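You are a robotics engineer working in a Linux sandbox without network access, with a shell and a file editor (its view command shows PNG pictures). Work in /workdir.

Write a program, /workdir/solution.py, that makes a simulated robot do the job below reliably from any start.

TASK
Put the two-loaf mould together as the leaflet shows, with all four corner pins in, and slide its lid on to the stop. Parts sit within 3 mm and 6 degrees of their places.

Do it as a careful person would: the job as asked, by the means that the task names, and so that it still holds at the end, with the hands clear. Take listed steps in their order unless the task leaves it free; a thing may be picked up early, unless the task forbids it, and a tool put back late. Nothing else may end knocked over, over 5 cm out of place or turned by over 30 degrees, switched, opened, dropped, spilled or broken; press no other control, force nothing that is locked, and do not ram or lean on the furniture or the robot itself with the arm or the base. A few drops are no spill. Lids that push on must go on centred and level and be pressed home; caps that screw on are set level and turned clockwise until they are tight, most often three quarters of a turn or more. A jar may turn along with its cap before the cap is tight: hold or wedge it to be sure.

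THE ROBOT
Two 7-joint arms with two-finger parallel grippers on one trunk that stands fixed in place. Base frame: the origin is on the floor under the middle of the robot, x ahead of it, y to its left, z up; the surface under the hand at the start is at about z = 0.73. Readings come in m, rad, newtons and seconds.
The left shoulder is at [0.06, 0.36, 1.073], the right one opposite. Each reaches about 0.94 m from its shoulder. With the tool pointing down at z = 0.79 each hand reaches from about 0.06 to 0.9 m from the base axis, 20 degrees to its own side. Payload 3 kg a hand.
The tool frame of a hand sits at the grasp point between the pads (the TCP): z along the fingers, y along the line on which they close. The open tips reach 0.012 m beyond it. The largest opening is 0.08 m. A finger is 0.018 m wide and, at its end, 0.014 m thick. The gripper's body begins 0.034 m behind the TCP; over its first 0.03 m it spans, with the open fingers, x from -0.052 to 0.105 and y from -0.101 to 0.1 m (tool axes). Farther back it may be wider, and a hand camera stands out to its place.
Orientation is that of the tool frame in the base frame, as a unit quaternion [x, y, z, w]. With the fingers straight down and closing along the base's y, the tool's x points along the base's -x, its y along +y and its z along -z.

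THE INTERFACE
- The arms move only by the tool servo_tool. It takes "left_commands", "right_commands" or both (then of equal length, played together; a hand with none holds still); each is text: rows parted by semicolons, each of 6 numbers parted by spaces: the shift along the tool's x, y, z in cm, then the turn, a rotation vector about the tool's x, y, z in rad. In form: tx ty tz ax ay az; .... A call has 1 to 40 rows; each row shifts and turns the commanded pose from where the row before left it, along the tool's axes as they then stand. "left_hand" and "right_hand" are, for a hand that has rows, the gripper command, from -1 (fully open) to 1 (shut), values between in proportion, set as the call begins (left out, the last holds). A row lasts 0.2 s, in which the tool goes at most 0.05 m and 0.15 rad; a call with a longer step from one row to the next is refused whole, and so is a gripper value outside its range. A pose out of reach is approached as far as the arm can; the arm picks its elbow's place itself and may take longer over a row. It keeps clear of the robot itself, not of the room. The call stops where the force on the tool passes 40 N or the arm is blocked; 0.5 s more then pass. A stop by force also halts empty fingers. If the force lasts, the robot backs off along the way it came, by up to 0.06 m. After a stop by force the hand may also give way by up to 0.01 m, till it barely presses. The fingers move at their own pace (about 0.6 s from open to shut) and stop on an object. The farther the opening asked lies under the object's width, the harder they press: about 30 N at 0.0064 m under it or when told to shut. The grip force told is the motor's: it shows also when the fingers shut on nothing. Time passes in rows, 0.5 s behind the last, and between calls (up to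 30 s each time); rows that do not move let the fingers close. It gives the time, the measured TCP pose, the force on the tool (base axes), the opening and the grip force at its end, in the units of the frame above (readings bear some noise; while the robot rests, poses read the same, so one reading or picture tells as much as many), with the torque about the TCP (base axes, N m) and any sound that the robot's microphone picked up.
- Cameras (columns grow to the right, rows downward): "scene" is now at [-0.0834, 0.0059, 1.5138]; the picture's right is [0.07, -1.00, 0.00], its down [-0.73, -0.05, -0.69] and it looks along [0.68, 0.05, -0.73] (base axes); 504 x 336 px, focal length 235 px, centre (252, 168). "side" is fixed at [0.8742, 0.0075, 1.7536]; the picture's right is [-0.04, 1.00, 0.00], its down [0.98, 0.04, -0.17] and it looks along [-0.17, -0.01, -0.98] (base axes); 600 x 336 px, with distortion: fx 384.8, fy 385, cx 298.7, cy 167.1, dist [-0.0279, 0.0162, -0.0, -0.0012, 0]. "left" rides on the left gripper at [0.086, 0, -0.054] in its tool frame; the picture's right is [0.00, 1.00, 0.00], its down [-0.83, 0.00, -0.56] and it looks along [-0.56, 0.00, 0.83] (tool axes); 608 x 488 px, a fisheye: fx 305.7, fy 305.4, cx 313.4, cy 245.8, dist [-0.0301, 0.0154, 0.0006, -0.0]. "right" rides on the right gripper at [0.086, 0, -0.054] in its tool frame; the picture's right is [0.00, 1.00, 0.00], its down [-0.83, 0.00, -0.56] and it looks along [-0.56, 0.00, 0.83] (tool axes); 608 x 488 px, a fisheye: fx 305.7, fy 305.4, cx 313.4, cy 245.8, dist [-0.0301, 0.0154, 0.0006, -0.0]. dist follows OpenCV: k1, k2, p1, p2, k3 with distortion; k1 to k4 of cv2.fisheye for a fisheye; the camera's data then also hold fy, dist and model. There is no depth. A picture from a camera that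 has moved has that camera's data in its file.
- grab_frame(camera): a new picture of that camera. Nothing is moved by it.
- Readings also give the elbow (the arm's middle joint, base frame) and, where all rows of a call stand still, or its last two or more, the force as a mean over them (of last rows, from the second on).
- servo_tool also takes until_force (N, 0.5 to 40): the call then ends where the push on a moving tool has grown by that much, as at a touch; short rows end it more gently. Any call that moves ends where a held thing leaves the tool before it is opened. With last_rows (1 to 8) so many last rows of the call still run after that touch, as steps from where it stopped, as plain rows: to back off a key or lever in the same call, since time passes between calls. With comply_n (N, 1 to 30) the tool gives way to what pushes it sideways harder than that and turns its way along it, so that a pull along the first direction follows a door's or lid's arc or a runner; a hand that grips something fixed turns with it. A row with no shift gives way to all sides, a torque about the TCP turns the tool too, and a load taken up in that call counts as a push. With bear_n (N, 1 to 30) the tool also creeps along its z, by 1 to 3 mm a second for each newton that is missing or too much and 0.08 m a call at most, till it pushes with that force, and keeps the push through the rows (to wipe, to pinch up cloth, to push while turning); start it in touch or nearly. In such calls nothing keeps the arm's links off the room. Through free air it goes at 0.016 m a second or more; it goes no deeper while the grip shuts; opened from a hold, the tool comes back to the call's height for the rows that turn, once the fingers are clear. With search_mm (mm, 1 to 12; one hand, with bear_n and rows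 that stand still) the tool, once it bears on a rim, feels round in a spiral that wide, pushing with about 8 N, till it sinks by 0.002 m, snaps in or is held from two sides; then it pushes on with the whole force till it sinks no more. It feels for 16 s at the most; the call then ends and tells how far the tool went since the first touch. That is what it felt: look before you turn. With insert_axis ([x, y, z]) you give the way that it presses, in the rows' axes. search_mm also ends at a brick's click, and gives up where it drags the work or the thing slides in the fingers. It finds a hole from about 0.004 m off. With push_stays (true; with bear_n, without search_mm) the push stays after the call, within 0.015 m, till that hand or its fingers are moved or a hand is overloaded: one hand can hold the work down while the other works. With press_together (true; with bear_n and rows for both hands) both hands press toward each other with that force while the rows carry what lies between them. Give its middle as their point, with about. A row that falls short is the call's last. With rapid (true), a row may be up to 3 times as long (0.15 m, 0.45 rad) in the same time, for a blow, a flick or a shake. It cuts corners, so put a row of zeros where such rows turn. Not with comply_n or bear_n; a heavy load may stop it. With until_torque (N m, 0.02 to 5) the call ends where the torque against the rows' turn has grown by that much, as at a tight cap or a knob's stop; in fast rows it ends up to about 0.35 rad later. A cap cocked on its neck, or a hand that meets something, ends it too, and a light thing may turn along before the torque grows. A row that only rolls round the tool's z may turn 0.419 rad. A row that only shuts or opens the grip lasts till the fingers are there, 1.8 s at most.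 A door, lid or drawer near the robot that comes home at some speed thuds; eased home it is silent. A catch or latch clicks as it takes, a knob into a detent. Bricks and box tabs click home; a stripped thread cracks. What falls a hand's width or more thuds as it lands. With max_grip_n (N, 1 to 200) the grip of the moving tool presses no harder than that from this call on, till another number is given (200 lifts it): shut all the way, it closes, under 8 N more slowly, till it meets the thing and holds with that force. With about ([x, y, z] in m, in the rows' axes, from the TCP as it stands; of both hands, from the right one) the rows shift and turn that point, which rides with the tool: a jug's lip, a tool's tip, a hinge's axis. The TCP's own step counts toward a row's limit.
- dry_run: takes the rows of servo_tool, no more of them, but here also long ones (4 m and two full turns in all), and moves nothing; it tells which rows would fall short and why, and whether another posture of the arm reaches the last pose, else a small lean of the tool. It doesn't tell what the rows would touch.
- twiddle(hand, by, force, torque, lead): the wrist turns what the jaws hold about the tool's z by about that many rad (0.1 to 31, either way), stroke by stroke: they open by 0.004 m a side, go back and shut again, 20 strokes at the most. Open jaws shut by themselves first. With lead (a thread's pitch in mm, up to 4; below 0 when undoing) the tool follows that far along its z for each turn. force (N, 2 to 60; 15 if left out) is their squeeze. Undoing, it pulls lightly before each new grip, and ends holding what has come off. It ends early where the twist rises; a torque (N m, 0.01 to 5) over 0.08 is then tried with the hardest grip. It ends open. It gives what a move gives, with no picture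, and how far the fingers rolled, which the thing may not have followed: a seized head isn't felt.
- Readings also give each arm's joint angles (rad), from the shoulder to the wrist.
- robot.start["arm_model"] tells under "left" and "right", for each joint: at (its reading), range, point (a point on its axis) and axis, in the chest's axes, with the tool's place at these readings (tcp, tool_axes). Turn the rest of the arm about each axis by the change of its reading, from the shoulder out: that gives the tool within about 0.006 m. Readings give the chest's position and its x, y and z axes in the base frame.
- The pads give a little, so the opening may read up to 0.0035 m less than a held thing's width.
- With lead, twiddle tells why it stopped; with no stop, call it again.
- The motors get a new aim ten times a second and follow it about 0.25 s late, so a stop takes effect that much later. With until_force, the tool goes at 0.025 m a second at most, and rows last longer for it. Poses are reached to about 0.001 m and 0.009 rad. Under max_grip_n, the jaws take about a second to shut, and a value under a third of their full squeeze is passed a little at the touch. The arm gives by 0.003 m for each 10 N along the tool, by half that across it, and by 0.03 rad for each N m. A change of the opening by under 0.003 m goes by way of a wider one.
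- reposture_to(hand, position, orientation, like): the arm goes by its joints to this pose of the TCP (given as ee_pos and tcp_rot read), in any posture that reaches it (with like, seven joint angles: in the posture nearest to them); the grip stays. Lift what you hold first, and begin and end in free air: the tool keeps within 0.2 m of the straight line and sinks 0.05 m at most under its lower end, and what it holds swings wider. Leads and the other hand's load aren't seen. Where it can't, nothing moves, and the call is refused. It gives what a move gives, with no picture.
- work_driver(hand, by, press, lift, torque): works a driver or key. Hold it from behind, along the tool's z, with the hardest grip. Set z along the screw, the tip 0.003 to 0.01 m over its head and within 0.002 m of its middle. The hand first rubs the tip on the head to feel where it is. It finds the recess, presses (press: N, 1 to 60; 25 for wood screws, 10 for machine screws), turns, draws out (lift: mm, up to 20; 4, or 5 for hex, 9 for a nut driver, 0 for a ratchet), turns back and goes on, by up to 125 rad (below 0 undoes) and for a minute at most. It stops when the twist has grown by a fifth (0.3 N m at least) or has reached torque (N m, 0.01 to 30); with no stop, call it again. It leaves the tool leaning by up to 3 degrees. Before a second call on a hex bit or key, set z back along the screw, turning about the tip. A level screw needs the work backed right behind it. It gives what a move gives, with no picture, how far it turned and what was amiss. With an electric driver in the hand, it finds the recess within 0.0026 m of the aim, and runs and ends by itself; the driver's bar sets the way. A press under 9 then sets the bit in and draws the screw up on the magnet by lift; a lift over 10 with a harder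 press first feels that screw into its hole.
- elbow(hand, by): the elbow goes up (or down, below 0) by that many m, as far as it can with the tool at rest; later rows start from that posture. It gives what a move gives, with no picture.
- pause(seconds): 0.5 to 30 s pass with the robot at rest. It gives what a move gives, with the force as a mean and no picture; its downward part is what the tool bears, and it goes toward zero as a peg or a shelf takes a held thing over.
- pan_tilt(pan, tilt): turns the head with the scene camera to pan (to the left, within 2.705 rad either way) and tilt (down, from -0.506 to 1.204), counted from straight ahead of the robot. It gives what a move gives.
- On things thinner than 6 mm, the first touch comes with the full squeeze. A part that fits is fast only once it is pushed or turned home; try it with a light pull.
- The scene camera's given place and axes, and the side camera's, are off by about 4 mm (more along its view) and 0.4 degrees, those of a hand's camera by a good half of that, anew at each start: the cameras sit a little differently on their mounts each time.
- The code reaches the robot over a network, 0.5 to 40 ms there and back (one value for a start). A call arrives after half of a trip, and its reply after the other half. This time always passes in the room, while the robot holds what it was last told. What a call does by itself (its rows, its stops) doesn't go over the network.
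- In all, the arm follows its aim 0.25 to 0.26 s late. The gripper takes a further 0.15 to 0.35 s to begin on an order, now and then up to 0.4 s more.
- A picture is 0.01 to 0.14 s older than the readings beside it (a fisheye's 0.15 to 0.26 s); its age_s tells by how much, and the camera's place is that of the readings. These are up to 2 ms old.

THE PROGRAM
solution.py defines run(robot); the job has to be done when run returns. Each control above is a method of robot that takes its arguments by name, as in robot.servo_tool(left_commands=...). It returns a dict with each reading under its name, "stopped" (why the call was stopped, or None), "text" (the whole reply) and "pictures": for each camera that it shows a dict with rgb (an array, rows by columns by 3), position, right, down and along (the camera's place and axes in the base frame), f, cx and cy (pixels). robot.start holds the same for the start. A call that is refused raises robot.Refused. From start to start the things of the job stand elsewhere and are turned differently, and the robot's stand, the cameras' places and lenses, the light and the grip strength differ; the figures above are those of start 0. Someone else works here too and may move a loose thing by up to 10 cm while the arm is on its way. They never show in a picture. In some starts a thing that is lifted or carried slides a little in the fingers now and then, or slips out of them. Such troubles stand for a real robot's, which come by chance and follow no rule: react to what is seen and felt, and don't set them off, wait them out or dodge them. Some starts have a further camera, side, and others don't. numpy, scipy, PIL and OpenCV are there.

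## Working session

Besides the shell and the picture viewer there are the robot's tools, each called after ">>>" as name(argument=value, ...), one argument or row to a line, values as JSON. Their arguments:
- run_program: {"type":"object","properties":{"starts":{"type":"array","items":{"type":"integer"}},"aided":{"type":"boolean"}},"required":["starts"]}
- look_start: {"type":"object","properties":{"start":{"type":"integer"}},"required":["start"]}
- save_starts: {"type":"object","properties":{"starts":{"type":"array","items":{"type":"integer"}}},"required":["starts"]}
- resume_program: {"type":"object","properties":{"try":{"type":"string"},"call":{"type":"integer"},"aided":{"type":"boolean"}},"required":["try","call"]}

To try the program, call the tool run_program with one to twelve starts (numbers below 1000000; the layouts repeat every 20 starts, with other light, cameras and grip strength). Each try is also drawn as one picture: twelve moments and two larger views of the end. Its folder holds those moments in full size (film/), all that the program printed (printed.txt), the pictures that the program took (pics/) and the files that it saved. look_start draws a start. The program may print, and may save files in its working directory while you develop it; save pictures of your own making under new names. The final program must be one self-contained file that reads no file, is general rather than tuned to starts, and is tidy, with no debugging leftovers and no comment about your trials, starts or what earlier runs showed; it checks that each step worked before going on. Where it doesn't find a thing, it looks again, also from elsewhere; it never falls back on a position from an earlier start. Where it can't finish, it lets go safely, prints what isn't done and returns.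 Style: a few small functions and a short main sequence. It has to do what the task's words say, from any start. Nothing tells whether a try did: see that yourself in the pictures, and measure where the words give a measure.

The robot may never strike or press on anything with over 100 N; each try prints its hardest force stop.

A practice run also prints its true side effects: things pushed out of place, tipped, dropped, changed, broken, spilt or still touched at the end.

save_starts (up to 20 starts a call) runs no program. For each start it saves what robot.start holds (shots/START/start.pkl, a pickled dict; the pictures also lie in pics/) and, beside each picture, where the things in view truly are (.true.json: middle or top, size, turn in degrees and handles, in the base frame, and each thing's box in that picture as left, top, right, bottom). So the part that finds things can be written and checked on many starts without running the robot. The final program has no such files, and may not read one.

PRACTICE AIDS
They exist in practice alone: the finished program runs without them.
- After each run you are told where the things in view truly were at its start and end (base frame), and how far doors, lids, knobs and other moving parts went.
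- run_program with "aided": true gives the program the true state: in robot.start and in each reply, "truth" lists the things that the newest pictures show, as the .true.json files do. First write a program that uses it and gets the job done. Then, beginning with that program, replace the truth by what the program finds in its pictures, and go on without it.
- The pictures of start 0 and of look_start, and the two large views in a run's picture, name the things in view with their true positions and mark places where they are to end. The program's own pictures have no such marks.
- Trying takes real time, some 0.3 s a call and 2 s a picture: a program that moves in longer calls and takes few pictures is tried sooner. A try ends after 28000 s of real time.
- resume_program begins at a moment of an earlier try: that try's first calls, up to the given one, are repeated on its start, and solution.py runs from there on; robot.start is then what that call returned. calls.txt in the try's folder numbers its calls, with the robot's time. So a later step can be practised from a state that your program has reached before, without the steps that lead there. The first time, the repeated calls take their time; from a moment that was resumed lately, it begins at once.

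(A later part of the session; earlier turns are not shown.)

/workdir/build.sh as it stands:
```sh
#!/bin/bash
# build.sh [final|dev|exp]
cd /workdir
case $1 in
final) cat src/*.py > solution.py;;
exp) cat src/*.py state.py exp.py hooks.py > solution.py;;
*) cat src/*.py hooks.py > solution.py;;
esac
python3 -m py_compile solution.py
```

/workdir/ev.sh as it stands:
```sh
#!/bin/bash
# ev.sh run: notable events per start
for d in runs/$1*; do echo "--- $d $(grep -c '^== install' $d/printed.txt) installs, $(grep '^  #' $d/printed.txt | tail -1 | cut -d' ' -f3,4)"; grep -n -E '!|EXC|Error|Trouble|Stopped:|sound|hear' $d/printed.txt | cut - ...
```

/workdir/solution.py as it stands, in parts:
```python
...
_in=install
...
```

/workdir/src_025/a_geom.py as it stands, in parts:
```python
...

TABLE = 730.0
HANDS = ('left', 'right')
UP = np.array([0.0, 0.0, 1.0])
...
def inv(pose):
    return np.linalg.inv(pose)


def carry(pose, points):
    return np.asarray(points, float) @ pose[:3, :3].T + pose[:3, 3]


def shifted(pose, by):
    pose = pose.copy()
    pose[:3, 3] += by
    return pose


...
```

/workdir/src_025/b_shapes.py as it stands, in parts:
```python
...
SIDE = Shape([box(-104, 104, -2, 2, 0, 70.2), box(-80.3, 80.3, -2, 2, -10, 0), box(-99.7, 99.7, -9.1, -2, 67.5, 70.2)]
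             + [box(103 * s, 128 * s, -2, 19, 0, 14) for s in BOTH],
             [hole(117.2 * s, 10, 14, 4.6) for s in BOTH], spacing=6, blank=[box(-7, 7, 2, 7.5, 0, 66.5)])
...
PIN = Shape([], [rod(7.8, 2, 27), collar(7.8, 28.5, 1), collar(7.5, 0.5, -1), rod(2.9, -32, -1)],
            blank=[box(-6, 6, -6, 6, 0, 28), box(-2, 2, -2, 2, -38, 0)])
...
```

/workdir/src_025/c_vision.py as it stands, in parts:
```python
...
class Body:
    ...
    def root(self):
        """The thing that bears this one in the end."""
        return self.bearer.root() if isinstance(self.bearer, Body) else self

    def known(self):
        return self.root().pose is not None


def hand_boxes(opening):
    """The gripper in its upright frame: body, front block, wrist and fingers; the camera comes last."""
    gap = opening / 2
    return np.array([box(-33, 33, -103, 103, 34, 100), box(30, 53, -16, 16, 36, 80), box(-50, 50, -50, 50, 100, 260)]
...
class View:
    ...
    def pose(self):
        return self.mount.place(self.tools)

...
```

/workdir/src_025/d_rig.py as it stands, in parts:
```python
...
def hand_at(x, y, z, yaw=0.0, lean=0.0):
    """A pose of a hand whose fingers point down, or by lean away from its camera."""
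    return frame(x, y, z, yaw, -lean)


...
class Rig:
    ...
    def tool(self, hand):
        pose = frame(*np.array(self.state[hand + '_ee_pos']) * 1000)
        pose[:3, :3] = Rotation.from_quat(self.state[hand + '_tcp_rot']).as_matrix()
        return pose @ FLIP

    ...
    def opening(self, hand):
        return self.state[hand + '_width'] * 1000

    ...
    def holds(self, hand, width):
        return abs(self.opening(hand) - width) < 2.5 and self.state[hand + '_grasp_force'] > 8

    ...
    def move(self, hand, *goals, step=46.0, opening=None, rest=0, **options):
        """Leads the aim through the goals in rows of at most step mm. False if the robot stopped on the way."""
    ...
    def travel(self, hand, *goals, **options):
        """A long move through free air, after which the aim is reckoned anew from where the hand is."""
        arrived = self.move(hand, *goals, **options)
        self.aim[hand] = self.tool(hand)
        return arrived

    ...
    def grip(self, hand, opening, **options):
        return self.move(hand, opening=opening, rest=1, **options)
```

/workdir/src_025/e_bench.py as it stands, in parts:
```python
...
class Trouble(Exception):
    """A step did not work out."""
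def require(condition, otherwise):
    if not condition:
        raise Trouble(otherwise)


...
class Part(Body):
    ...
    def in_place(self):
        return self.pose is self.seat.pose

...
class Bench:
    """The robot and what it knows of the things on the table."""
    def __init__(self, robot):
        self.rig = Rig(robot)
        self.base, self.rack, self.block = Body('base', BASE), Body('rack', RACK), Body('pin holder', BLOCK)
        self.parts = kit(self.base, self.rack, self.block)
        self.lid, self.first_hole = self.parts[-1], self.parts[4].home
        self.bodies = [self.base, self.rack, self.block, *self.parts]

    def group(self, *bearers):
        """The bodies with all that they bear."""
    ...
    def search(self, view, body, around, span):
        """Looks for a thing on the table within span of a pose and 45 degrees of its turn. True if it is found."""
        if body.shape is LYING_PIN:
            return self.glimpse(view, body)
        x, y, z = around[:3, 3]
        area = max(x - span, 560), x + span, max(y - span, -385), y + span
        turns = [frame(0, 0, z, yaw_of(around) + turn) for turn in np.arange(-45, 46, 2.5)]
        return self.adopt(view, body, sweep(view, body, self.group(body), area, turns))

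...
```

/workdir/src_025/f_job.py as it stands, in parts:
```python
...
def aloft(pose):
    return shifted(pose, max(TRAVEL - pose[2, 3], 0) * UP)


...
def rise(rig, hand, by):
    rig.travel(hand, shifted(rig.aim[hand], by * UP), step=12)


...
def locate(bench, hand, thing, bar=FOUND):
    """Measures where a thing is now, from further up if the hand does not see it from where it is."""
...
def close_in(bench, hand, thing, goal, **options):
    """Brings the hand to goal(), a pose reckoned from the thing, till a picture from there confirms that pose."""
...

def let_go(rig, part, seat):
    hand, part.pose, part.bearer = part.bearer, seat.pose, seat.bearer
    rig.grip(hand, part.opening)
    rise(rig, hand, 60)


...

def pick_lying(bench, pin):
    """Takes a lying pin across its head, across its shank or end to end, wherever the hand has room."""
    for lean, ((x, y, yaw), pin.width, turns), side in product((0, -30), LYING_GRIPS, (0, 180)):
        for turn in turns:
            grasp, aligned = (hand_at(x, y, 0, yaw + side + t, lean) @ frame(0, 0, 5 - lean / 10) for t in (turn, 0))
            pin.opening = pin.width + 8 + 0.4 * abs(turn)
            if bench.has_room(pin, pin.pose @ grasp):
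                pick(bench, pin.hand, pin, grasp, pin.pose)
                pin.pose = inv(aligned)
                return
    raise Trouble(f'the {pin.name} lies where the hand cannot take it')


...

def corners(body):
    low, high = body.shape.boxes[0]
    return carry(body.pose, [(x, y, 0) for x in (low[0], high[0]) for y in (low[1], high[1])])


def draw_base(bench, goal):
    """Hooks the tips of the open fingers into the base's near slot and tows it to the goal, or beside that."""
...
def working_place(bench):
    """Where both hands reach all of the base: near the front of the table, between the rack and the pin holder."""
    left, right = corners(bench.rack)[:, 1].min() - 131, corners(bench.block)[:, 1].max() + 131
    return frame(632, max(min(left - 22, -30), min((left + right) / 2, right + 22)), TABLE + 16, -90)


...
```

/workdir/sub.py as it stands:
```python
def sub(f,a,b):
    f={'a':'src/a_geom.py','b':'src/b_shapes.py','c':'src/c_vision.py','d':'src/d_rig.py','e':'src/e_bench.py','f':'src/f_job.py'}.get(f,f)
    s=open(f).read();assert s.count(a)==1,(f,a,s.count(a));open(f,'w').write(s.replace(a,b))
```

View /workdir/o.png

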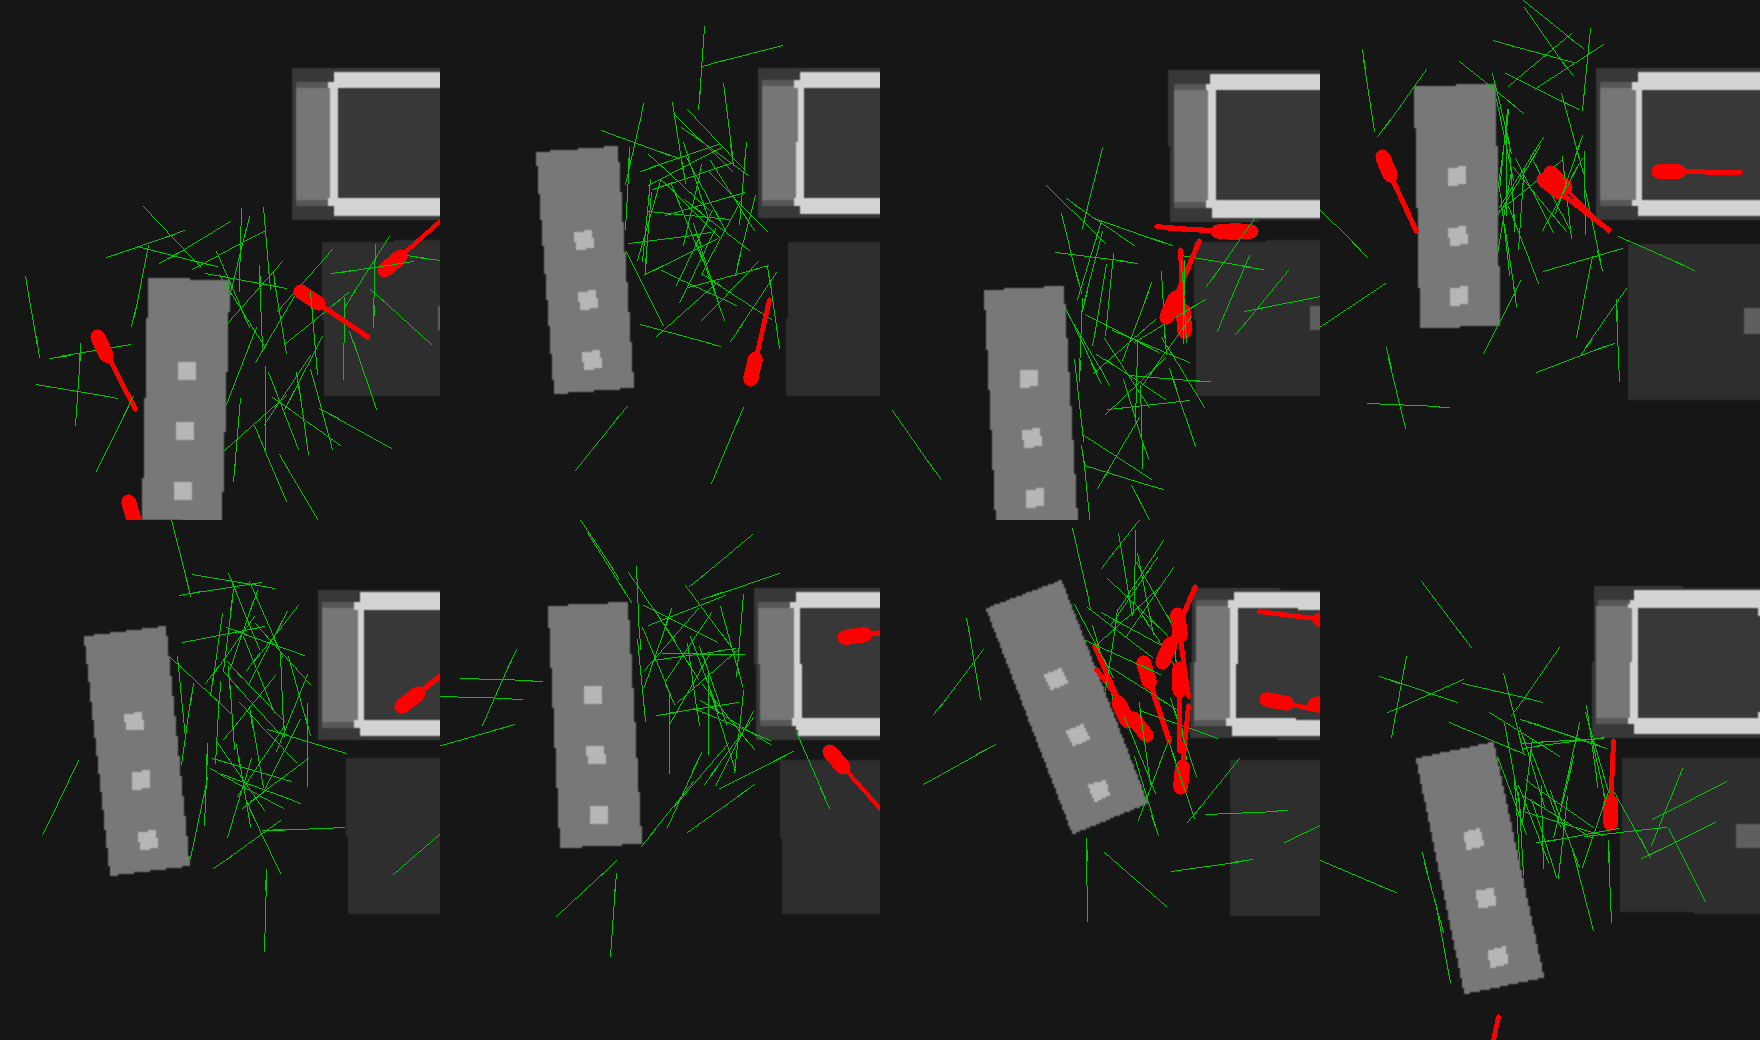

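```bash
cd /workdir && python3 - <<'E'
from sub import sub
sub('f','''def let_go(rig, part, seat):
    hand, part.pose, part.bearer = part.bearer, seat.pose, seat.bearer
    rig.grip(hand, part.opening)
''','''def let_go(rig, part, seat):
    """Leaves the part in the seat. A side gets more room in the mould, since its lip can hang on a finger."""
    hand, part.pose, part.bearer = part.bearer, seat.pose, seat.bearer
    rig.grip(hand, 52 if part.shape is SIDE and part.in_place() else part.opening)
''')
sub('f','''def pick_lying(bench, pin):''','''def draw_holder(bench):
    """Slides the pin holder a little toward the table's edge, to make room for the hand between it and the mould."""
    rig, block, grasp = bench.rig, bench.block, hand_at(-70, 0, 43)
    close_in(bench, 'right', block, lambda: shifted(block.pose @ grasp, 60 * UP), opening=78)
    require(rig.move('right', block.pose @ grasp, step=5, until_force=8) and rig.grip('right', 0)
            and rig.holds('right', 59.4), 'the pin holder was missed')
    way = np.clip(corners(block)[:, 1].min() - RIGHT_EDGE + 14, 0, 38)
    block.pose, bench.holder_drawn = shifted(block.pose, (0, -way, 0)), True
    rig.move('right', block.pose @ grasp, step=6)
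    rig.grip('right', 78)
    rise(rig, 'right', 60)
    locate(bench, 'right', block)


def pick_lying(bench, pin):''')
sub('f','''                return
    raise Trouble(f'the {pin.name} lies where''','''                return
    if not bench.holder_drawn and (inv(bench.block.pose) @ pin.pose)[1, 3] > 0:
        draw_holder(bench)
    raise Trouble(f'the {pin.name} lies where''')
sub('f','''def corners(body):
    low, high = body.shape.boxes[0]
    return carry(body.pose, [(x, y, 0) for x in (low[0], high[0]) for y in (low[1], high[1])])


''','')
sub('c','''    def known(self):
        return self.root().pose is not None
''','''    def known(self):
        return self.root().pose is not None

    def corners(self):
        low, high = self.shape.boxes[0]
        return carry(self.pose, [(x, y, 0) for x in (low[0], high[0]) for y in (low[1], high[1])])
''')
sub('f','corners(block)','block.corners()')
sub('f','corners(bench.rack)[:, 1].min() - 131, corners(bench.block)','bench.rack.corners()[:, 1].min() - 131, bench.block.corners()')
sub('a','TABLE = 730.0\n','TABLE, RIGHT_EDGE = 730.0, -385.0\n')
sub('e','max(y - span, -385)','max(y - span, RIGHT_EDGE)')
sub('e','''        self.bodies = [self.base, self.rack, self.block, *self.parts]
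''','''        self.bodies = [self.base, self.rack, self.block, *self.parts]
        self.holder_drawn = False
''')
E
cat > exp.py <<'E'

_ho=hold_over;_done=set();_in=install;_hr0=Bench.has_room
Bench.has_room=lambda s,p,g: (s.holder_drawn or (inv(s.block.pose)@p.pose)[1,3]<0) and _hr0(s,p,g)
def hold_over(bench,part,seat):
    rig=bench.rig
    if part.shape is SIDE and part.name not in _done:
        _done.add(part.name);rig.grip('left',12.5);rig.grip('left',0);print('RES lip',rig.opening('left'))
    if part.shape is PIN and seat is part.seat and part.name not in _done:
        _done.add(part.name)
        g=bench.block.pose@hand_at(-45,46,85)
        rig.travel('right',aloft(g),shifted(g,20*UP));rig.grip('right',22);print('RES dropped',part.name,rig.tool('right')[:2,3])
        raise Trouble('dropped')
    return _ho(bench,part,seat)
def install(bench,part):
    if part.name in('pin 3','pin 4','divider','lid'): return
    if part.name=='pin 2': _done.add(part.name)
    _in(bench,part);print('RES in',part.name)
E
./build.sh exp && awk 'length>120{print FILENAME": "FNR}' src/*.py
```

```text
(no output)
```

>>> run_program(
  starts=[68,71,70,67],
  aided=true,
)

```text
start 68: the program ran to its end; ended at 130 s after 78 calls; force stops 0; side effects: mould side2 on the floor; picture: runs/028_start68/film.png
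truly, at the start (base frame, m): black mould base middle [0.846, -0.087, 0.738], turned -83.0 degrees; black sliding lid middle [0.692, -0.009, 0.747], turned -92.0 degrees; long mould side middle [0.714, 0.227, 0.776], turned 3.0 degrees; short mould end middle [0.624, 0.153, 0.775], turned 3.0 degrees; long mould side middle [0.712, 0.271, 0.776], turned 3.0 degrees; short mould end middle [0.812, 0.162, 0.775], turned 3.0 degrees; copper divider middle [0.717, 0.166, 0.769], turned 3.0 degrees; brass corner pin middle [0.601, -0.29, 0.771], turned -69.0 degrees; brass corner pin middle [0.643, -0.274, 0.771], turned -69.0 degrees; brass corner pin middle [0.685, -0.257, 0.771], turned -69.0 degrees; brass corner pin middle [0.727, -0.241, 0.771], turned -69.0 degrees; pin holder middle [0.664, -0.266, 0.752], turned 21.0 degrees; slotted holder middle [0.715, 0.21, 0.745], turned 3.0 degrees; red press bar middle [0.75, 0.338, 0.76], turned 0.0 degrees; grey clamp plate middle [0.75, 0.406, 0.76], turned 0.0 degrees; white nozzle middle [0.657, 0.48, 0.75], turned -90.0 degrees
truly, at the end (base frame, m): black mould base middle [0.632, -0.036, 0.738], turned -90.0 degrees; black sliding lid middle [0.762, -0.036, 0.747], turned -90.0 degrees; long mould side middle [0.714, 0.227, 0.776], turned 3.0 degrees; short mould end middle [0.624, 0.153, 0.775], turned 3.0 degrees; long mould side middle [0.39, -0.09, 0.01], turned -53.0 degrees; short mould end middle [0.812, 0.162, 0.775], turned 3.0 degrees; copper divider middle [0.717, 0.166, 0.769], turned 3.0 degrees; brass corner pin middle [0.601, -0.29, 0.771], turned -69.0 degrees; brass corner pin middle [0.643, -0.274, 0.771], turned -69.0 degrees; brass corner pin middle [0.685, -0.258, 0.771], turned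 -69.0 degrees; brass corner pin middle [0.727, -0.241, 0.771], turned -69.0 degrees; white nozzle middle [0.657, 0.48, 0.75], turned -90.0 degrees; white nozzle middle [0.657, 0.535, 0.75], turned -90.0 degrees; pin holder middle [0.664, -0.266, 0.752], turned 21.0 degrees; grey clamp plate middle [0.75, 0.406, 0.76], turned 0.0 degrees; red press bar middle [0.75, 0.338, 0.76], turned 0.0 degrees

start 71: the program ran to its end; ended at 135 s after 77 calls; force stops 0; side effects: mould side2 on the floor; picture: runs/028_start71/film.png
truly, at the start (base frame, m): black mould base middle [0.84, -0.095, 0.738], turned -74.0 degrees; black sliding lid middle [0.643, -0.118, 0.747], turned -81.0 degrees; long mould side middle [0.747, 0.222, 0.776], turned 1.0 degrees; short mould end middle [0.654, 0.15, 0.775], turned 1.0 degrees; long mould side middle [0.746, 0.266, 0.776], turned 1.0 degrees; short mould end middle [0.842, 0.154, 0.775], turned 1.0 degrees; copper divider middle [0.748, 0.16, 0.769], turned 1.0 degrees; brass corner pin middle [0.627, -0.331, 0.771], turned -89.0 degrees; brass corner pin middle [0.672, -0.33, 0.771], turned -89.0 degrees; brass corner pin middle [0.717, -0.33, 0.771], turned -89.0 degrees; brass corner pin middle [0.762, -0.329, 0.771], turned -89.0 degrees; pin holder middle [0.695, -0.33, 0.752], turned 1.0 degrees; white nozzle middle [0.657, 0.535, 0.75], turned -90.0 degrees; white nozzle middle [0.657, 0.48, 0.75], turned -90.0 degrees
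truly, at the end (base frame, m): black mould base middle [0.632, -0.049, 0.738], turned -90.0 degrees; black sliding lid middle [0.761, -0.05, 0.747], turned -90.0 degrees; long mould side middle [0.747, 0.222, 0.776], turned 1.0 degrees; short mould end middle [0.654, 0.15, 0.775], turned 1.0 degrees; long mould side middle [0.42, -0.135, 0.011], turned -82.0 degrees; short mould end middle [0.842, 0.154, 0.775], turned 1.0 degrees; copper divider middle [0.748, 0.16, 0.769], turned 1.0 degrees; brass corner pin middle [0.627, -0.331, 0.771], turned -89.0 degrees; brass corner pin middle [0.672, -0.33, 0.771], turned -89.0 degrees; brass corner pin middle [0.717, -0.33, 0.771], turned -89.0 degrees; brass corner pin middle [0.762, -0.329, 0.771], turned -89.0 degrees; white nozzle middle [0.657, 0.48, 0.75], turned -90.0 degrees; pin holder middle [0.695, -0.33, 0.752], turned 1.0 degrees; white nozzle middle [0.657, 0.535, 0.75], turned -90.0 degrees; grey clamp plate middle [0.75, 0.406, 0.76], turned 0.0 degrees; red press bar middle [0.75, 0.338, 0.76], turned 0.0 degrees

start 70: the program ran to its end; ended at 327 s after 197 calls; force stops 0; side effects: none; picture: runs/028_start70/film.png
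truly, at the start (base frame, m): black mould base middle [0.815, -0.081, 0.738], turned -97.0 degrees; black sliding lid middle [0.647, -0.115, 0.747], turned -94.0 degrees; long mould side middle [0.811, 0.193, 0.776], turned 5.0 degrees; short mould end middle [0.723, 0.116, 0.775], turned 5.0 degrees; long mould side middle [0.808, 0.237, 0.776], turned 5.0 degrees; short mould end middle [0.911, 0.131, 0.775], turned 5.0 degrees; copper divider middle [0.816, 0.131, 0.769], turned 5.0 degrees; brass corner pin middle [0.621, -0.279, 0.771], turned -102.0 degrees; brass corner pin middle [0.665, -0.288, 0.771], turned -102.0 degrees; brass corner pin middle [0.709, -0.297, 0.771], turned -102.0 degrees; brass corner pin middle [0.753, -0.306, 0.771], turned -102.0 degrees; red press bar middle [0.75, 0.338, 0.76], turned 0.0 degrees; grey clamp plate middle [0.75, 0.406, 0.76], turned 0.0 degrees; white nozzle middle [0.657, 0.48, 0.75], turned -90.0 degrees; pin holder middle [0.687, -0.292, 0.752], turned -12.0 degrees; ribbed drying board middle [0.75, 0.44, 0.742], turned -90.0 degrees
truly, at the end (base frame, m): black mould base middle [0.631, -0.065, 0.738], turned -90.0 degrees; black sliding lid middle [0.763, -0.064, 0.747], turned -89.0 degrees; long mould side middle [0.67, -0.065, 0.776], turned 90.0 degrees; short mould end middle [0.63, 0.048, 0.775], turned -180.0 degrees; long mould side middle [0.591, -0.065, 0.776], turned -90.0 degrees; short mould end middle [0.631, -0.178, 0.775], turned 1.0 degrees; copper divider middle [0.816, 0.131, 0.769], turned 4.0 degrees; brass corner pin middle [0.695, -0.252, 0.738], turned -87.0 degrees; brass corner pin middle [0.666, -0.326, 0.771], turned -102.0 degrees; brass corner pin middle [0.71, -0.335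, 0.771], turned -102.0 degrees; brass corner pin middle [0.755, -0.344, 0.771], turned -102.0 degrees; white nozzle middle [0.657, 0.48, 0.75], turned -90.0 degrees; pin holder middle [0.689, -0.33, 0.752], turned -12.0 degrees; white nozzle middle [0.657, 0.535, 0.75], turned -90.0 degrees; grey clamp plate middle [0.75, 0.406, 0.76], turned 0.0 degrees; red press bar middle [0.75, 0.338, 0.76], turned 0.0 degrees

start 67: the program ran to its end; ended at 171 s after 104 calls; force stops 0; side effects: none; picture: runs/028_start67/film.png
truly, at the start (base frame, m): black mould base middle [0.855, -0.076, 0.738], turned -105.0 degrees; black sliding lid middle [0.669, -0.114, 0.747], turned -104.0 degrees; long mould side middle [0.739, 0.22, 0.776], turned -3.0 degrees; short mould end middle [0.642, 0.154, 0.775], turned -3.0 degrees; long mould side middle [0.741, 0.264, 0.776], turned -3.0 degrees; short mould end middle [0.83, 0.146, 0.775], turned -3.0 degrees; copper divider middle [0.736, 0.158, 0.769], turned -3.0 degrees; brass corner pin middle [0.61, -0.294, 0.771], turned -87.0 degrees; brass corner pin middle [0.655, -0.291, 0.771], turned -87.0 degrees; brass corner pin middle [0.7, -0.289, 0.771], turned -87.0 degrees; brass corner pin middle [0.745, -0.286, 0.771], turned -87.0 degrees; pin holder middle [0.677, -0.29, 0.752], turned 3.0 degrees; red press bar middle [0.75, 0.338, 0.76], turned 0.0 degrees; slotted holder middle [0.738, 0.203, 0.745], turned -3.0 degrees; grey clamp plate middle [0.75, 0.406, 0.76], turned 0.0 degrees; white nozzle middle [0.657, 0.48, 0.75], turned -90.0 degrees
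truly, at the end (base frame, m): black mould base middle [0.631, -0.034, 0.738], turned -90.0 degrees; black sliding lid middle [0.763, -0.033, 0.747], turned -90.0 degrees; long mould side middle [0.723, -0.036, 0.759], turned 90.0 degrees; short mould end middle [0.642, 0.154, 0.775], turned -3.0 degrees; long mould side middle [0.592, -0.034, 0.776], turned -90.0 degrees; short mould end middle [0.83, 0.146, 0.775], turned -3.0 degrees; copper divider middle [0.736, 0.158, 0.769], turned -3.0 degrees; brass corner pin middle [0.61, -0.294, 0.771], turned -87.0 degrees; brass corner pin middle [0.655, -0.291, 0.771], turned -87.0 degrees; brass corner pin middle [0.7, -0.289, 0.771], turned -87.0 degrees; brass corner pin middle [0.745, -0.286, 0.771], turned -87.0 degrees; white nozzle middle [0.657, 0.48, 0.75], turned -90.0 degrees; pin holder middle [0.677, -0.29, 0.752], turned 3.0 degrees; white nozzle middle [0.657, 0.535, 0.75], turned -90.0 degrees; grey clamp plate middle [0.75, 0.406, 0.76], turned 0.0 degrees; red press bar middle [0.75, 0.338, 0.76], turned 0.0 degrees
```

```bash
cd /workdir && ./ev.sh 028 | head -100; cat exp.py; cat build.sh; wc -l src/*
```

```text
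--- runs/028_start67 2 installs, #104 t171/214
96:  !SLID near side [-0.37 -0.11 -2.87 -0.02  0.04 -0.23]
131:  !TROUBLE the far side slipped out
146:   sight far side !NO
158:   sight far side !NO
169:   sight far side !NO
180:   sight far side !NO
191:   sight far side !NO
192:  !TROUBLE the far side is lost
193:Stopped: the far side is lost. Not in place: far side, left end, right end, pin 1, pin 2, pin 3, pin 4, divider, lid
--- runs/028_start68 1 installs, #78 t130/170
85:  !TROUBLE the near side slipped out
88:  #61 t108/146 l [588.8 -36.2 872.0 -90.2 -0.2 -0.1] e[-1.7 0.3 0.3|-0.3 -0.0 -0.1] F[-0.1 0.0 -0.5] T[-0.02 0.01 0.01] w30.3 g0  heard: thud
100:   sight near side !NO
112:   sight near side !NO
123:   sight near side !NO
134:   sight near side !NO
145:   sight near side !NO
146:  !TROUBLE the near side is lost
147:Stopped: the near side is lost. Not in place: near side, far side, left end, right end, pin 1, pin 2, pin 3, pin 4, divider, lid
--- runs/028_start70 5 installs, #197 t327/395
90:  !SLID near side [ 0.48  0.16 -2.97 -0.02 -0.02 -0.12]
135:  !SLID far side [ 0.63 -0.01 -4.63  0.   -0.12 -0.09]
265:  !TROUBLE dropped
281:   sight pin 1 !NO
292:   sight pin 1 !NO
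303:   sight pin 1 !NO
314:   sight pin 1 !NO
337:  !TROUBLE the pin 1 lies where the hand cannot take it
346:  !TROUBLE the pin 1 lies where the hand cannot take it
355:  !TROUBLE the pin 1 lies where the hand cannot take it
364:  !TROUBLE the pin 1 lies where the hand cannot take it
373:  !TROUBLE the pin 1 lies where the hand cannot take it
374:Stopped: the pin 1 lies where the hand cannot take it. Not in place: pin 1, pin 2, pin 3, pin 4, divider, lid
--- runs/028_start71 1 installs, #77 t135/172
88:  !TROUBLE the near side slipped out
90:  #59 t111/147 l [590.9 -49.7 832.4 -89.8 0.0 0.0] e[0.6 -0.7 0.5|-0.1 0.0 0.0] F[0.0 0.2 0.8] T[-0.01 0.00 0.02] w30.0 g0  heard: thud
103:   sight near side !NO
115:   sight near side !NO
126:   sight near side !NO
137:   sight near side !NO
148:   sight near side !NO
149:  !TROUBLE the near side is lost
150:Stopped: the near side is lost. Not in place: near side, far side, left end, right end, pin 1, pin 2, pin 3, pin 4, divider, lid

_ho=hold_over;_done=set();_in=install;_hr0=Bench.has_room
Bench.has_room=lambda s,p,g: (s.holder_drawn or (inv(s.block.pose)@p.pose)[1,3]<0) and _hr0(s,p,g)
def hold_over(bench,part,seat):
    rig=bench.rig
    if part.shape is SIDE and part.name not in _done:
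        _done.add(part.name);rig.grip('left',12.5);rig.grip('left',0);print('RES lip',rig.opening('left'))
    if part.shape is PIN and seat is part.seat and part.name not in _done:
        _done.add(part.name)
        g=bench.block.pose@hand_at(-45,46,85)
        rig.travel('right',aloft(g),shifted(g,20*UP));rig.grip('right',22);print('RES dropped',part.name,rig.tool('right')[:2,3])
        raise Trouble('dropped')
    return _ho(bench,part,seat)
def install(bench,part):
    if part.name in('pin 3','pin 4','divider','lid'): return
    if part.name=='pin 2': _done.add(part.name)
    _in(bench,part);print('RES in',part.name)
#!/bin/bash
# build.sh [final|dev|exp]
cd /workdir
case $1 in
final) cat src/*.py > solution.py;;
exp) cat src/*.py state.py exp.py hooks.py > solution.py;;
*) cat src/*.py hooks.py > solution.py;;
esac
python3 -m py_compile solution.py
   65 src/a_geom.py
  103 src/b_shapes.py
  222 src/c_vision.py
  110 src/d_rig.py
  184 src/e_bench.py
  381 src/f_job.py
 1065 total
```

```bash
cd /workdir && cat src/f_job*
```

```text
# ---------------------------------------------------------------- getting about and finding things

TRAVEL = 910.0      # the height of the fingers at which what they carry clears everything


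def aloft(pose):
    return shifted(pose, max(TRAVEL - pose[2, 3], 0) * UP)


def hop(rig, hand, goal, **options):
    """Goes up, over and, ready to stop at a touch, down to the goal."""
    here = rig.aim[hand]
    near = distance(goal, here, level=True) < 12 and abs(wrap(yaw_of(goal) - yaw_of(here))) < 18
    arrived = near or rig.travel(hand, aloft(here), aloft(goal), **options)
    if arrived and (near or goal[2, 3] < TRAVEL):
        arrived = rig.move(hand, goal, step=5, until_force=12, **options)
    require(arrived, f'the {hand} hand was stopped on its way')


def rise(rig, hand, by):
    rig.travel(hand, shifted(rig.aim[hand], by * UP), step=12)


def park(rig, hand):
    if distance(rig.tool(hand), PARKED[hand]) > 20:
        hop(rig, hand, PARKED[hand])


def overlook(rig, hand, place, **options):
    """Pictures of a place on the table from well above it, from one vantage point after another."""
    for dx, dy in ((-70, 0), (-140, 70), (-140, -70)):
        hop(rig, hand, hand_at(np.clip(place[0, 3] + dx, 520, 700), place[1, 3] + dy, 980), **options)
        yield rig.look(hand)


def survey(bench, hand, y, things):
    """Finds the things (given with their height and rough turn) around y, and how the hand's camera sits."""
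    mount, pads, views = bench.rig.mounts[hand], Body('pads', PADS, np.eye(4), hand), []
    for view in overlook(bench.rig, hand, frame(760, y), opening=80):
        views.append(view)
        fit(views, [pads], [], {mount: (3, 3, 3, 0.05, 0.05, 0.05)}, (10, 7, 5, 3, 2))
        missing = [thing.name for thing, (z, yaw) in things.items()
                   if not thing.known() and not bench.search(view, thing, frame(760, y, TABLE + z, yaw), 200)]
        if not missing:
            slack = {mount: (1, 1, 1, 0.15, 0.15, 0.15)} | {thing: ON_TABLE for thing in things}
            fit(views, [pads, *bench.group(*things)], bench.bodies, slack, (4, 3, 2))
            return
    raise Trouble(f'the {missing[0]} was not found')


def locate(bench, hand, thing, bar=FOUND):
    """Measures where a thing is now, from further up if the hand does not see it from where it is."""
    view = bench.rig.look(hand)
    if bench.spot(view, thing, bar):
        return view
    for view in overlook(bench.rig, hand, thing.pose):
        if bench.search(view, thing, thing.pose, 230):
            return view
    raise Trouble(f'the {thing.name} was not found')


def close_in(bench, hand, thing, goal, **options):
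    """Brings the hand to goal(), a pose reckoned from the thing, till a picture from there confirms that pose."""
    for bar in (FOUND, FOUND_AGAIN, FOUND_AGAIN, FOUND_AGAIN):
        hop(bench.rig, hand, goal(), **options)
        view = locate(bench, hand, thing, bar)
        if distance(goal(), bench.rig.tool(hand)) < 8:
            return view
    raise Trouble(f'the {hand} hand did not get to the {thing.name}')


# ---------------------------------------------------------------- handling parts

def leaning(hand, part, upright, places):
    """The grasp with the least lean at which the hand reaches the part at all the places, its body clear of it."""
    grasps = [shifted(upright, max(part.shape.top - 27 + 0.4 * abs(lean) - upright[2, 3], 0) * UP)
              @ hand_at(0, 0, 0, 0, lean) for lean in sorted(range(-26, 27, 2), key=abs)]
    return min(grasps, key=lambda grasp: max(0, *(overreach(hand, place @ grasp) for place in places)))


def hover(bench, hand, part, upright, destination):
    """Brings the open fingers over a part. Returns the picture from there and the grasp to take it with."""
    def grasp():
        return leaning(hand, part, upright, [part.place(), destination])

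    def above():
        return shifted(part.place() @ grasp(), 60 * UP)

    view = close_in(bench, hand, part.root(), above, opening=part.opening)
    return view, grasp()


def pick(bench, hand, part, upright, destination):
    """Takes a part from where it stands, with a grasp that also reaches its destination."""
    _, grasp = hover(bench, hand, part, upright, destination)
    rig, goal = bench.rig, part.place() @ grasp
    if rig.home_in(hand, shifted(goal, 30 * UP)):
        rig.move(hand, goal, step=5, until_force=8)
    require(distance(rig.tool(hand), goal) < 4, f'the fingers met something on their way to the {part.name}')
    require(any(rig.grip(hand, 0, max_grip_n=100) for _ in range(3)) and rig.holds(hand, part.width),
            f'the {part.name} was missed')
    off = untwist(inv(goal) @ rig.tool(hand)) * ((0, 0, 1, 0, 0, 0) if part.shape is PIN else (1, 0, 1, 0, 1, 0))
    part.pose, part.bearer = inv(grasp @ twist(off)), hand
    require(rig.move(hand, aloft(rig.aim[hand]), step=11) and rig.holds(hand, part.width),
            f'the {part.name} did not come along')


def let_go(rig, part, seat):
    """Leaves the part in the seat. A side gets more room in the mould, since its lip can hang on a finger."""
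    hand, part.pose, part.bearer = part.bearer, seat.pose, seat.bearer
    rig.grip(hand, 52 if part.shape is SIDE and part.in_place() else part.opening)
    rise(rig, hand, 60)


def tool_for(part, seat, way):
    """The pose of the hand at which the part that it holds is this far from the seat."""
    return seat.place() @ way @ inv(part.pose)


def lead(rig, part, seat, *ways, **options):
    """Moves the held part through poses reckoned from the seat. Returns how far from the seat it ends, in x, y, z."""
    rig.move(part.bearer, *[tool_for(part, seat, way) for way in ways], **options)
    require(rig.holds(part.bearer, part.width), f'the {part.name} slipped out')
    return (inv(seat.place()) @ part.place(rig.tools()))[:3, 3]


def hold_over(bench, part, seat):
    """Brings the carried part to the start of its way into the seat, and measures both of them in one picture."""
    rig, hand = bench.rig, part.bearer
    view = close_in(bench, hand, seat.bearer, lambda: tool_for(part, seat, seat.ways[0]))
    require(rig.holds(hand, part.width), f'the {part.name} slipped out')
    bench.inspect(view, part)
    require(rig.home_in(hand, tool_for(part, seat, seat.ways[1])), f'the {part.name} met something above its place')


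def push_in(rig, part, seat):
    """Lowers the part into the seat, and stirs it with a light push where it lands on a rim."""
    if seat.ways[2:]:
        lead(rig, part, seat, *seat.ways[2:], step=5, until_force=15)
        require(not rig.state['stopped'] and rig.home_in(part.bearer, tool_for(part, seat, seat.ways[-1])),
                f'the {part.name} caught on its way down')
    for low_enough, radius in ((1.5, 2), (5.5, 3.5), (5.5, None)):
        height = lead(rig, part, seat, frame(0, 0, -3), step=3, until_force=20)[2]
        if height < -1.5:
            height = lead(rig, part, seat, frame(0, 0, height - 8), step=2, until_force=10)[2]
            require(rig.state['stopped'] or rig.force(part.bearer)[2] > 2, f'the {part.name} met no floor')
        if height < low_enough:
            return
        if radius:
            circle = [frame(radius * np.cos(a), radius * np.sin(a), height - 3) for a in np.arange(13) * np.pi / 6]
            lead(rig, part, seat, frame(0, 0, height - 3), *circle, frame(0, 0, height - 3), until_force=20)
    raise Trouble(f'the {part.name} did not go in')


def slide_on(rig, lid, seat):
    """Feels for the ends of the lips with the lid's hooks, sinks the lid onto the walls and slides it to its stop."""
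    def to(x, y, z, **options):
        return lead(rig, lid, seat, frame(x, y, z), **options)

    start, _, height = seat.ways[1][:3, 3]
    for y in (0, 1.5, -1.5, 0, 3, -3):
        rig.home_in(lid.bearer, tool_for(lid, seat, frame(start - 6, y, height)))
        x = to(198, y, height, step=1.2, until_force=3)[0] + 1.5
        to(x, y, height)
        z = to(x, y, -3, step=1, until_force=2.5)[2] + 0.3
        to(x, y, z)
        if to(185, y, z, step=2, until_force=5)[0] < 192:
            if any(to(-6, y, z + 0.7, step=5, until_force=9)[0] < 2 for _ in range(3)):
                return
        to(start - 6, y, z, step=5)
    raise Trouble('the lid did not slide on')


def find_upright(bench, hand, part):
    """Looks for a part in its seat if the hand is over that, and where it came from. False if it is in neither."""
    over_seat = distance(part.seat.place(), bench.rig.tool(hand), level=True) < 60
    for seat in (part.seat, part.home) if over_seat else (part.home,):
        if seat.bearer is None:
            part.pose, part.bearer = seat.pose, None
            return bool(locate(bench, hand, part))
        part.suppose(seat)
        view, _ = hover(bench, hand, part, part.grasp, seat.place())
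        if bench.sight(view, part, seat):
            return True
    views = overlook(bench.rig, hand, part.home.place())
    return any(bench.spot(view, part.home.bearer) and bench.sight(view, part, part.home) for view in views)


def find_lying(bench, pin):
    """Looks around the pin holder and the mould for a pin that lies on its side. False if none is seen."""
    pin.shape, pin.pose, pin.bearer = LYING_PIN, None, None
    pin.home = Seat(bench.block, frame(-73, 0, 52.6, 180), frame(0, 0, 60), frame(0, 0, 15))
    views = (view for body in (bench.block, bench.base) for view in overlook(bench.rig, pin.hand, body.pose))
    return any(bench.glimpse(view, pin) for view in views)


def recover(bench, hand, part):
    """Gets the hand clear after a step went wrong, and finds the part again if it is not held."""
    rig = bench.rig
    if part.bearer == hand and rig.holds(hand, part.width):
        return rise(rig, hand, 50)
    rig.grip(hand, part.opening)
    rise(rig, hand, 40)
    found = part.shape is not LYING_PIN and find_upright(bench, hand, part)
    require(found or part.shape in (PIN, LYING_PIN) and find_lying(bench, part), f'the {part.name} is lost')


def persist(step, remedy):
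    """Repeats a step, with the remedy in between, till it works."""
    for _ in range(5):
        try:
            return step()
        except Trouble:
            remedy()
    return step()


def set_down(bench, part):
    """Puts a held part into its holder or onto its place on the table, and lets go once it rests there."""
    rig, home = bench.rig, part.home
    hop(rig, part.bearer, tool_for(part, home, home.ways[0]))
    if home.bearer:
        with suppress(Trouble):
            hold_over(bench, part, home)
            push_in(rig, part, home)
    offset = lead(rig, part, home, frame(0, 0, -8), step=4, until_force=8)
    require(np.linalg.norm(offset) < 45, f'the {part.name} could not be set down')
    let_go(rig, part, home)


# ---------------------------------------------------------------- a pin that has fallen over

LYING_GRIPS = [     # place and turn of the hand, width held, and how far the shutting fingers may have to turn the pin
    ((0, 0, 0), 15.6, (0, 20, -20)),
    *[((x, 0, 0), 5.8, (0, 22, -22, 45, -45)) for x in (36, 46)],
    *[((20, y, 90), 68, (0,)) for y in (0, 5.5, -5.5)]]


def draw_holder(bench):
    """Slides the pin holder a little toward the table's edge, to make room for the hand between it and the mould."""
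    rig, block, grasp = bench.rig, bench.block, hand_at(-70, 0, 43)
    close_in(bench, 'right', block, lambda: shifted(block.pose @ grasp, 60 * UP), opening=78)
    require(rig.move('right', block.pose @ grasp, step=5, until_force=8) and rig.grip('right', 0)
            and rig.holds('right', 59.4), 'the pin holder was missed')
    way = np.clip(block.corners()[:, 1].min() - RIGHT_EDGE + 14, 0, 38)
    block.pose, bench.holder_drawn = shifted(block.pose, (0, -way, 0)), True
    rig.move('right', block.pose @ grasp, step=6)
    rig.grip('right', 78)
    rise(rig, 'right', 60)
    locate(bench, 'right', block)


def pick_lying(bench, pin):
    """Takes a lying pin across its head, across its shank or end to end, wherever the hand has room."""
    for lean, ((x, y, yaw), pin.width, turns), side in product((0, -30), LYING_GRIPS, (0, 180)):
        for turn in turns:
            grasp, aligned = (hand_at(x, y, 0, yaw + side + t, lean) @ frame(0, 0, 5 - lean / 10) for t in (turn, 0))
            pin.opening = pin.width + 8 + 0.4 * abs(turn)
            if bench.has_room(pin, pin.pose @ grasp):
                pick(bench, pin.hand, pin, grasp, pin.pose)
                pin.pose = inv(aligned)
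                return
    if not bench.holder_drawn and (inv(bench.block.pose) @ pin.pose)[1, 3] > 0:
        draw_holder(bench)
    raise Trouble(f'the {pin.name} lies where the hand cannot take it')


def stand_up(bench, pin):
    """Lays a fallen pin on the holder, takes it anew by its head and, with the hand level, stands it in the holder."""
    if pin.bearer != pin.hand:
        pick_lying(bench, pin)
    set_down(bench, pin)
    require(find_lying(bench, pin) and distance(pin.pose, pin.home.place()) < 18, f'the {pin.name} rolled away')
    pin.width, pin.opening = 15.6, 32
    pick(bench, pin.hand, pin, hand_at(0, 0, 6, 0, 10), pin.pose)
    turned = frame(*bench.rig.aim[pin.hand][:3, 3], -75)
    hop(bench.rig, pin.hand, turned)
    pin.shape, pin.pose, pin.home = PIN, pin.pose @ LAID, bench.first_hole
    set_down(bench, pin)
    bench.rig.travel(pin.hand, aloft(bench.rig.aim[pin.hand]), turned)
    require(find_upright(bench, pin.hand, pin), f'the {pin.name} does not stand in the holder')


# ---------------------------------------------------------------- the job

def draw_base(bench, goal):
    """Hooks the tips of the open fingers into the base's near slot and tows it to the goal, or beside that."""
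    def hook(y, z):
        return hand_at(0, y, z, 90, 15)

    rig, base = bench.rig, bench.base
    close_in(bench, 'right', base, lambda: base.pose @ hook(-30, 60), opening=60)
    require(rig.home_in('right', base.pose @ hook(-30, 24)), 'the fingers met something above the base')
    rig.move('right', base.pose @ hook(-30, 8), step=4, until_force=6)
    z = rig.tool('right')[2, 3] - base.pose[2, 3]
    require(10.5 < z < 18, 'the fingers did not land on the base')
    way = (goal - base.pose)[:3, 3]
    way[1] = np.clip(way[1], -0.4 * abs(way[0]), 0.4 * abs(way[0]))
    end = frame(*base.pose[:3, 3] + way, yaw_of(goal))
    if rig.move('right', base.pose @ hook(-30, z - 5), base.pose @ hook(-43, z - 6), step=4):
        rig.move('right', end @ hook(-43, z - 6), step=12)
        towed = rig.aim['right'] @ inv(hook(-43, z - 6))
        base.pose = frame(*towed[:2, 3], end[2, 3], yaw_of(towed))
    rig.move('right', base.pose @ hook(-41, z + 6), base.pose @ hook(-43, z + 60), step=25)
    locate(bench, 'right', base)
    require(abs(base.pose - end)[0, 3] < 12 and abs(yaw_of(inv(end) @ base.pose)) < 5,
            'the base could not be drawn within reach')


def working_place(bench):
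    """Where both hands reach all of the base: near the front of the table, between the rack and the pin holder."""
    left, right = bench.rack.corners()[:, 1].min() - 131, bench.block.corners()[:, 1].max() + 131
    return frame(632, max(min(left - 22, -30), min((left + right) / 2, right + 22)), TABLE + 16, -90)


def make_room(bench):
    """Swaps the places of the lid and the base, whose far slot the hands do not reach where it lies."""
    def hold_lid_aside():
        if lid.bearer is None:
            pick(bench, 'left', lid, lid.grasp @ frame(yaw=180), target @ behind)
        hop(rig, 'left', frame(660, 230, 870, -90) @ inv(lid.pose))
        require(rig.holds('left', lid.width), 'the lid slipped out')

    def lay_lid_behind():
        if lid.bearer is None:
            hold_lid_aside()
        set_down(bench, lid)
        locate(bench, 'left', lid)
        require(distance(lid.pose, lid.home.pose) < 12, 'the lid does not lie behind the base')

    rig, lid, target, behind = bench.rig, bench.lid, working_place(bench), frame(0, 130, -8)
    lid.home.pose = lid.pose
    persist(hold_lid_aside, lambda: recover(bench, 'left', lid))
    persist(lambda: draw_base(bench, target), lambda: rise(rig, 'right', 30))
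    park(rig, 'right')
    lid.home.pose = bench.base.pose @ behind
    persist(lay_lid_behind, lambda: recover(bench, 'left', lid))


def install(bench, part):
    """Takes a part to its seat in the mould, till a picture shows it there."""
    def attempt():
        if part.in_place():
            return
        if part.shape is LYING_PIN:
            stand_up(bench, part)
        if part.bearer != part.hand:
            pick(bench, part.hand, part, part.grasp, part.seat.place())
        hold_over(bench, part, part.seat)
        (slide_on if part is bench.lid else push_in)(bench.rig, part, part.seat)
        let_go(bench.rig, part, part.seat)
        bench.sight(locate(bench, part.hand, bench.base), part, part.seat)
        require(part.in_place(), f'the {part.name} does not sit in its place')

    park(bench.rig, HANDS[part.hand == 'left'])
    persist(attempt, lambda: recover(bench, part.hand, part))


def withdraw(bench):
    """Takes the hands away from the work, an empty one first; the other puts back what it still holds."""
    rig = bench.rig
    held = {part.bearer: part for part in bench.parts if part.bearer in HANDS and rig.holds(part.bearer, part.width)}
    for hand in sorted(HANDS, key=lambda hand: hand in held):
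        with suppress(Trouble, rig.robot.Refused):
            if hand in held:
                set_down(bench, held[hand])
            park(rig, hand)


def run(robot):
    bench = Bench(robot)
    try:
        survey(bench, 'right', -170, {bench.base: (16, -90), bench.lid: (8, -90), bench.block: (0, 0)})
        park(bench.rig, 'right')
        survey(bench, 'left', 140, {bench.rack: (0, 0)})
        make_room(bench)
        for part in bench.parts:
            install(bench, part)
    except (Trouble, robot.Refused) as trouble:
        print(f'Stopped: {trouble}. Not in place:', ', '.join(p.name for p in bench.parts if not p.in_place()))
    withdraw(bench)
```

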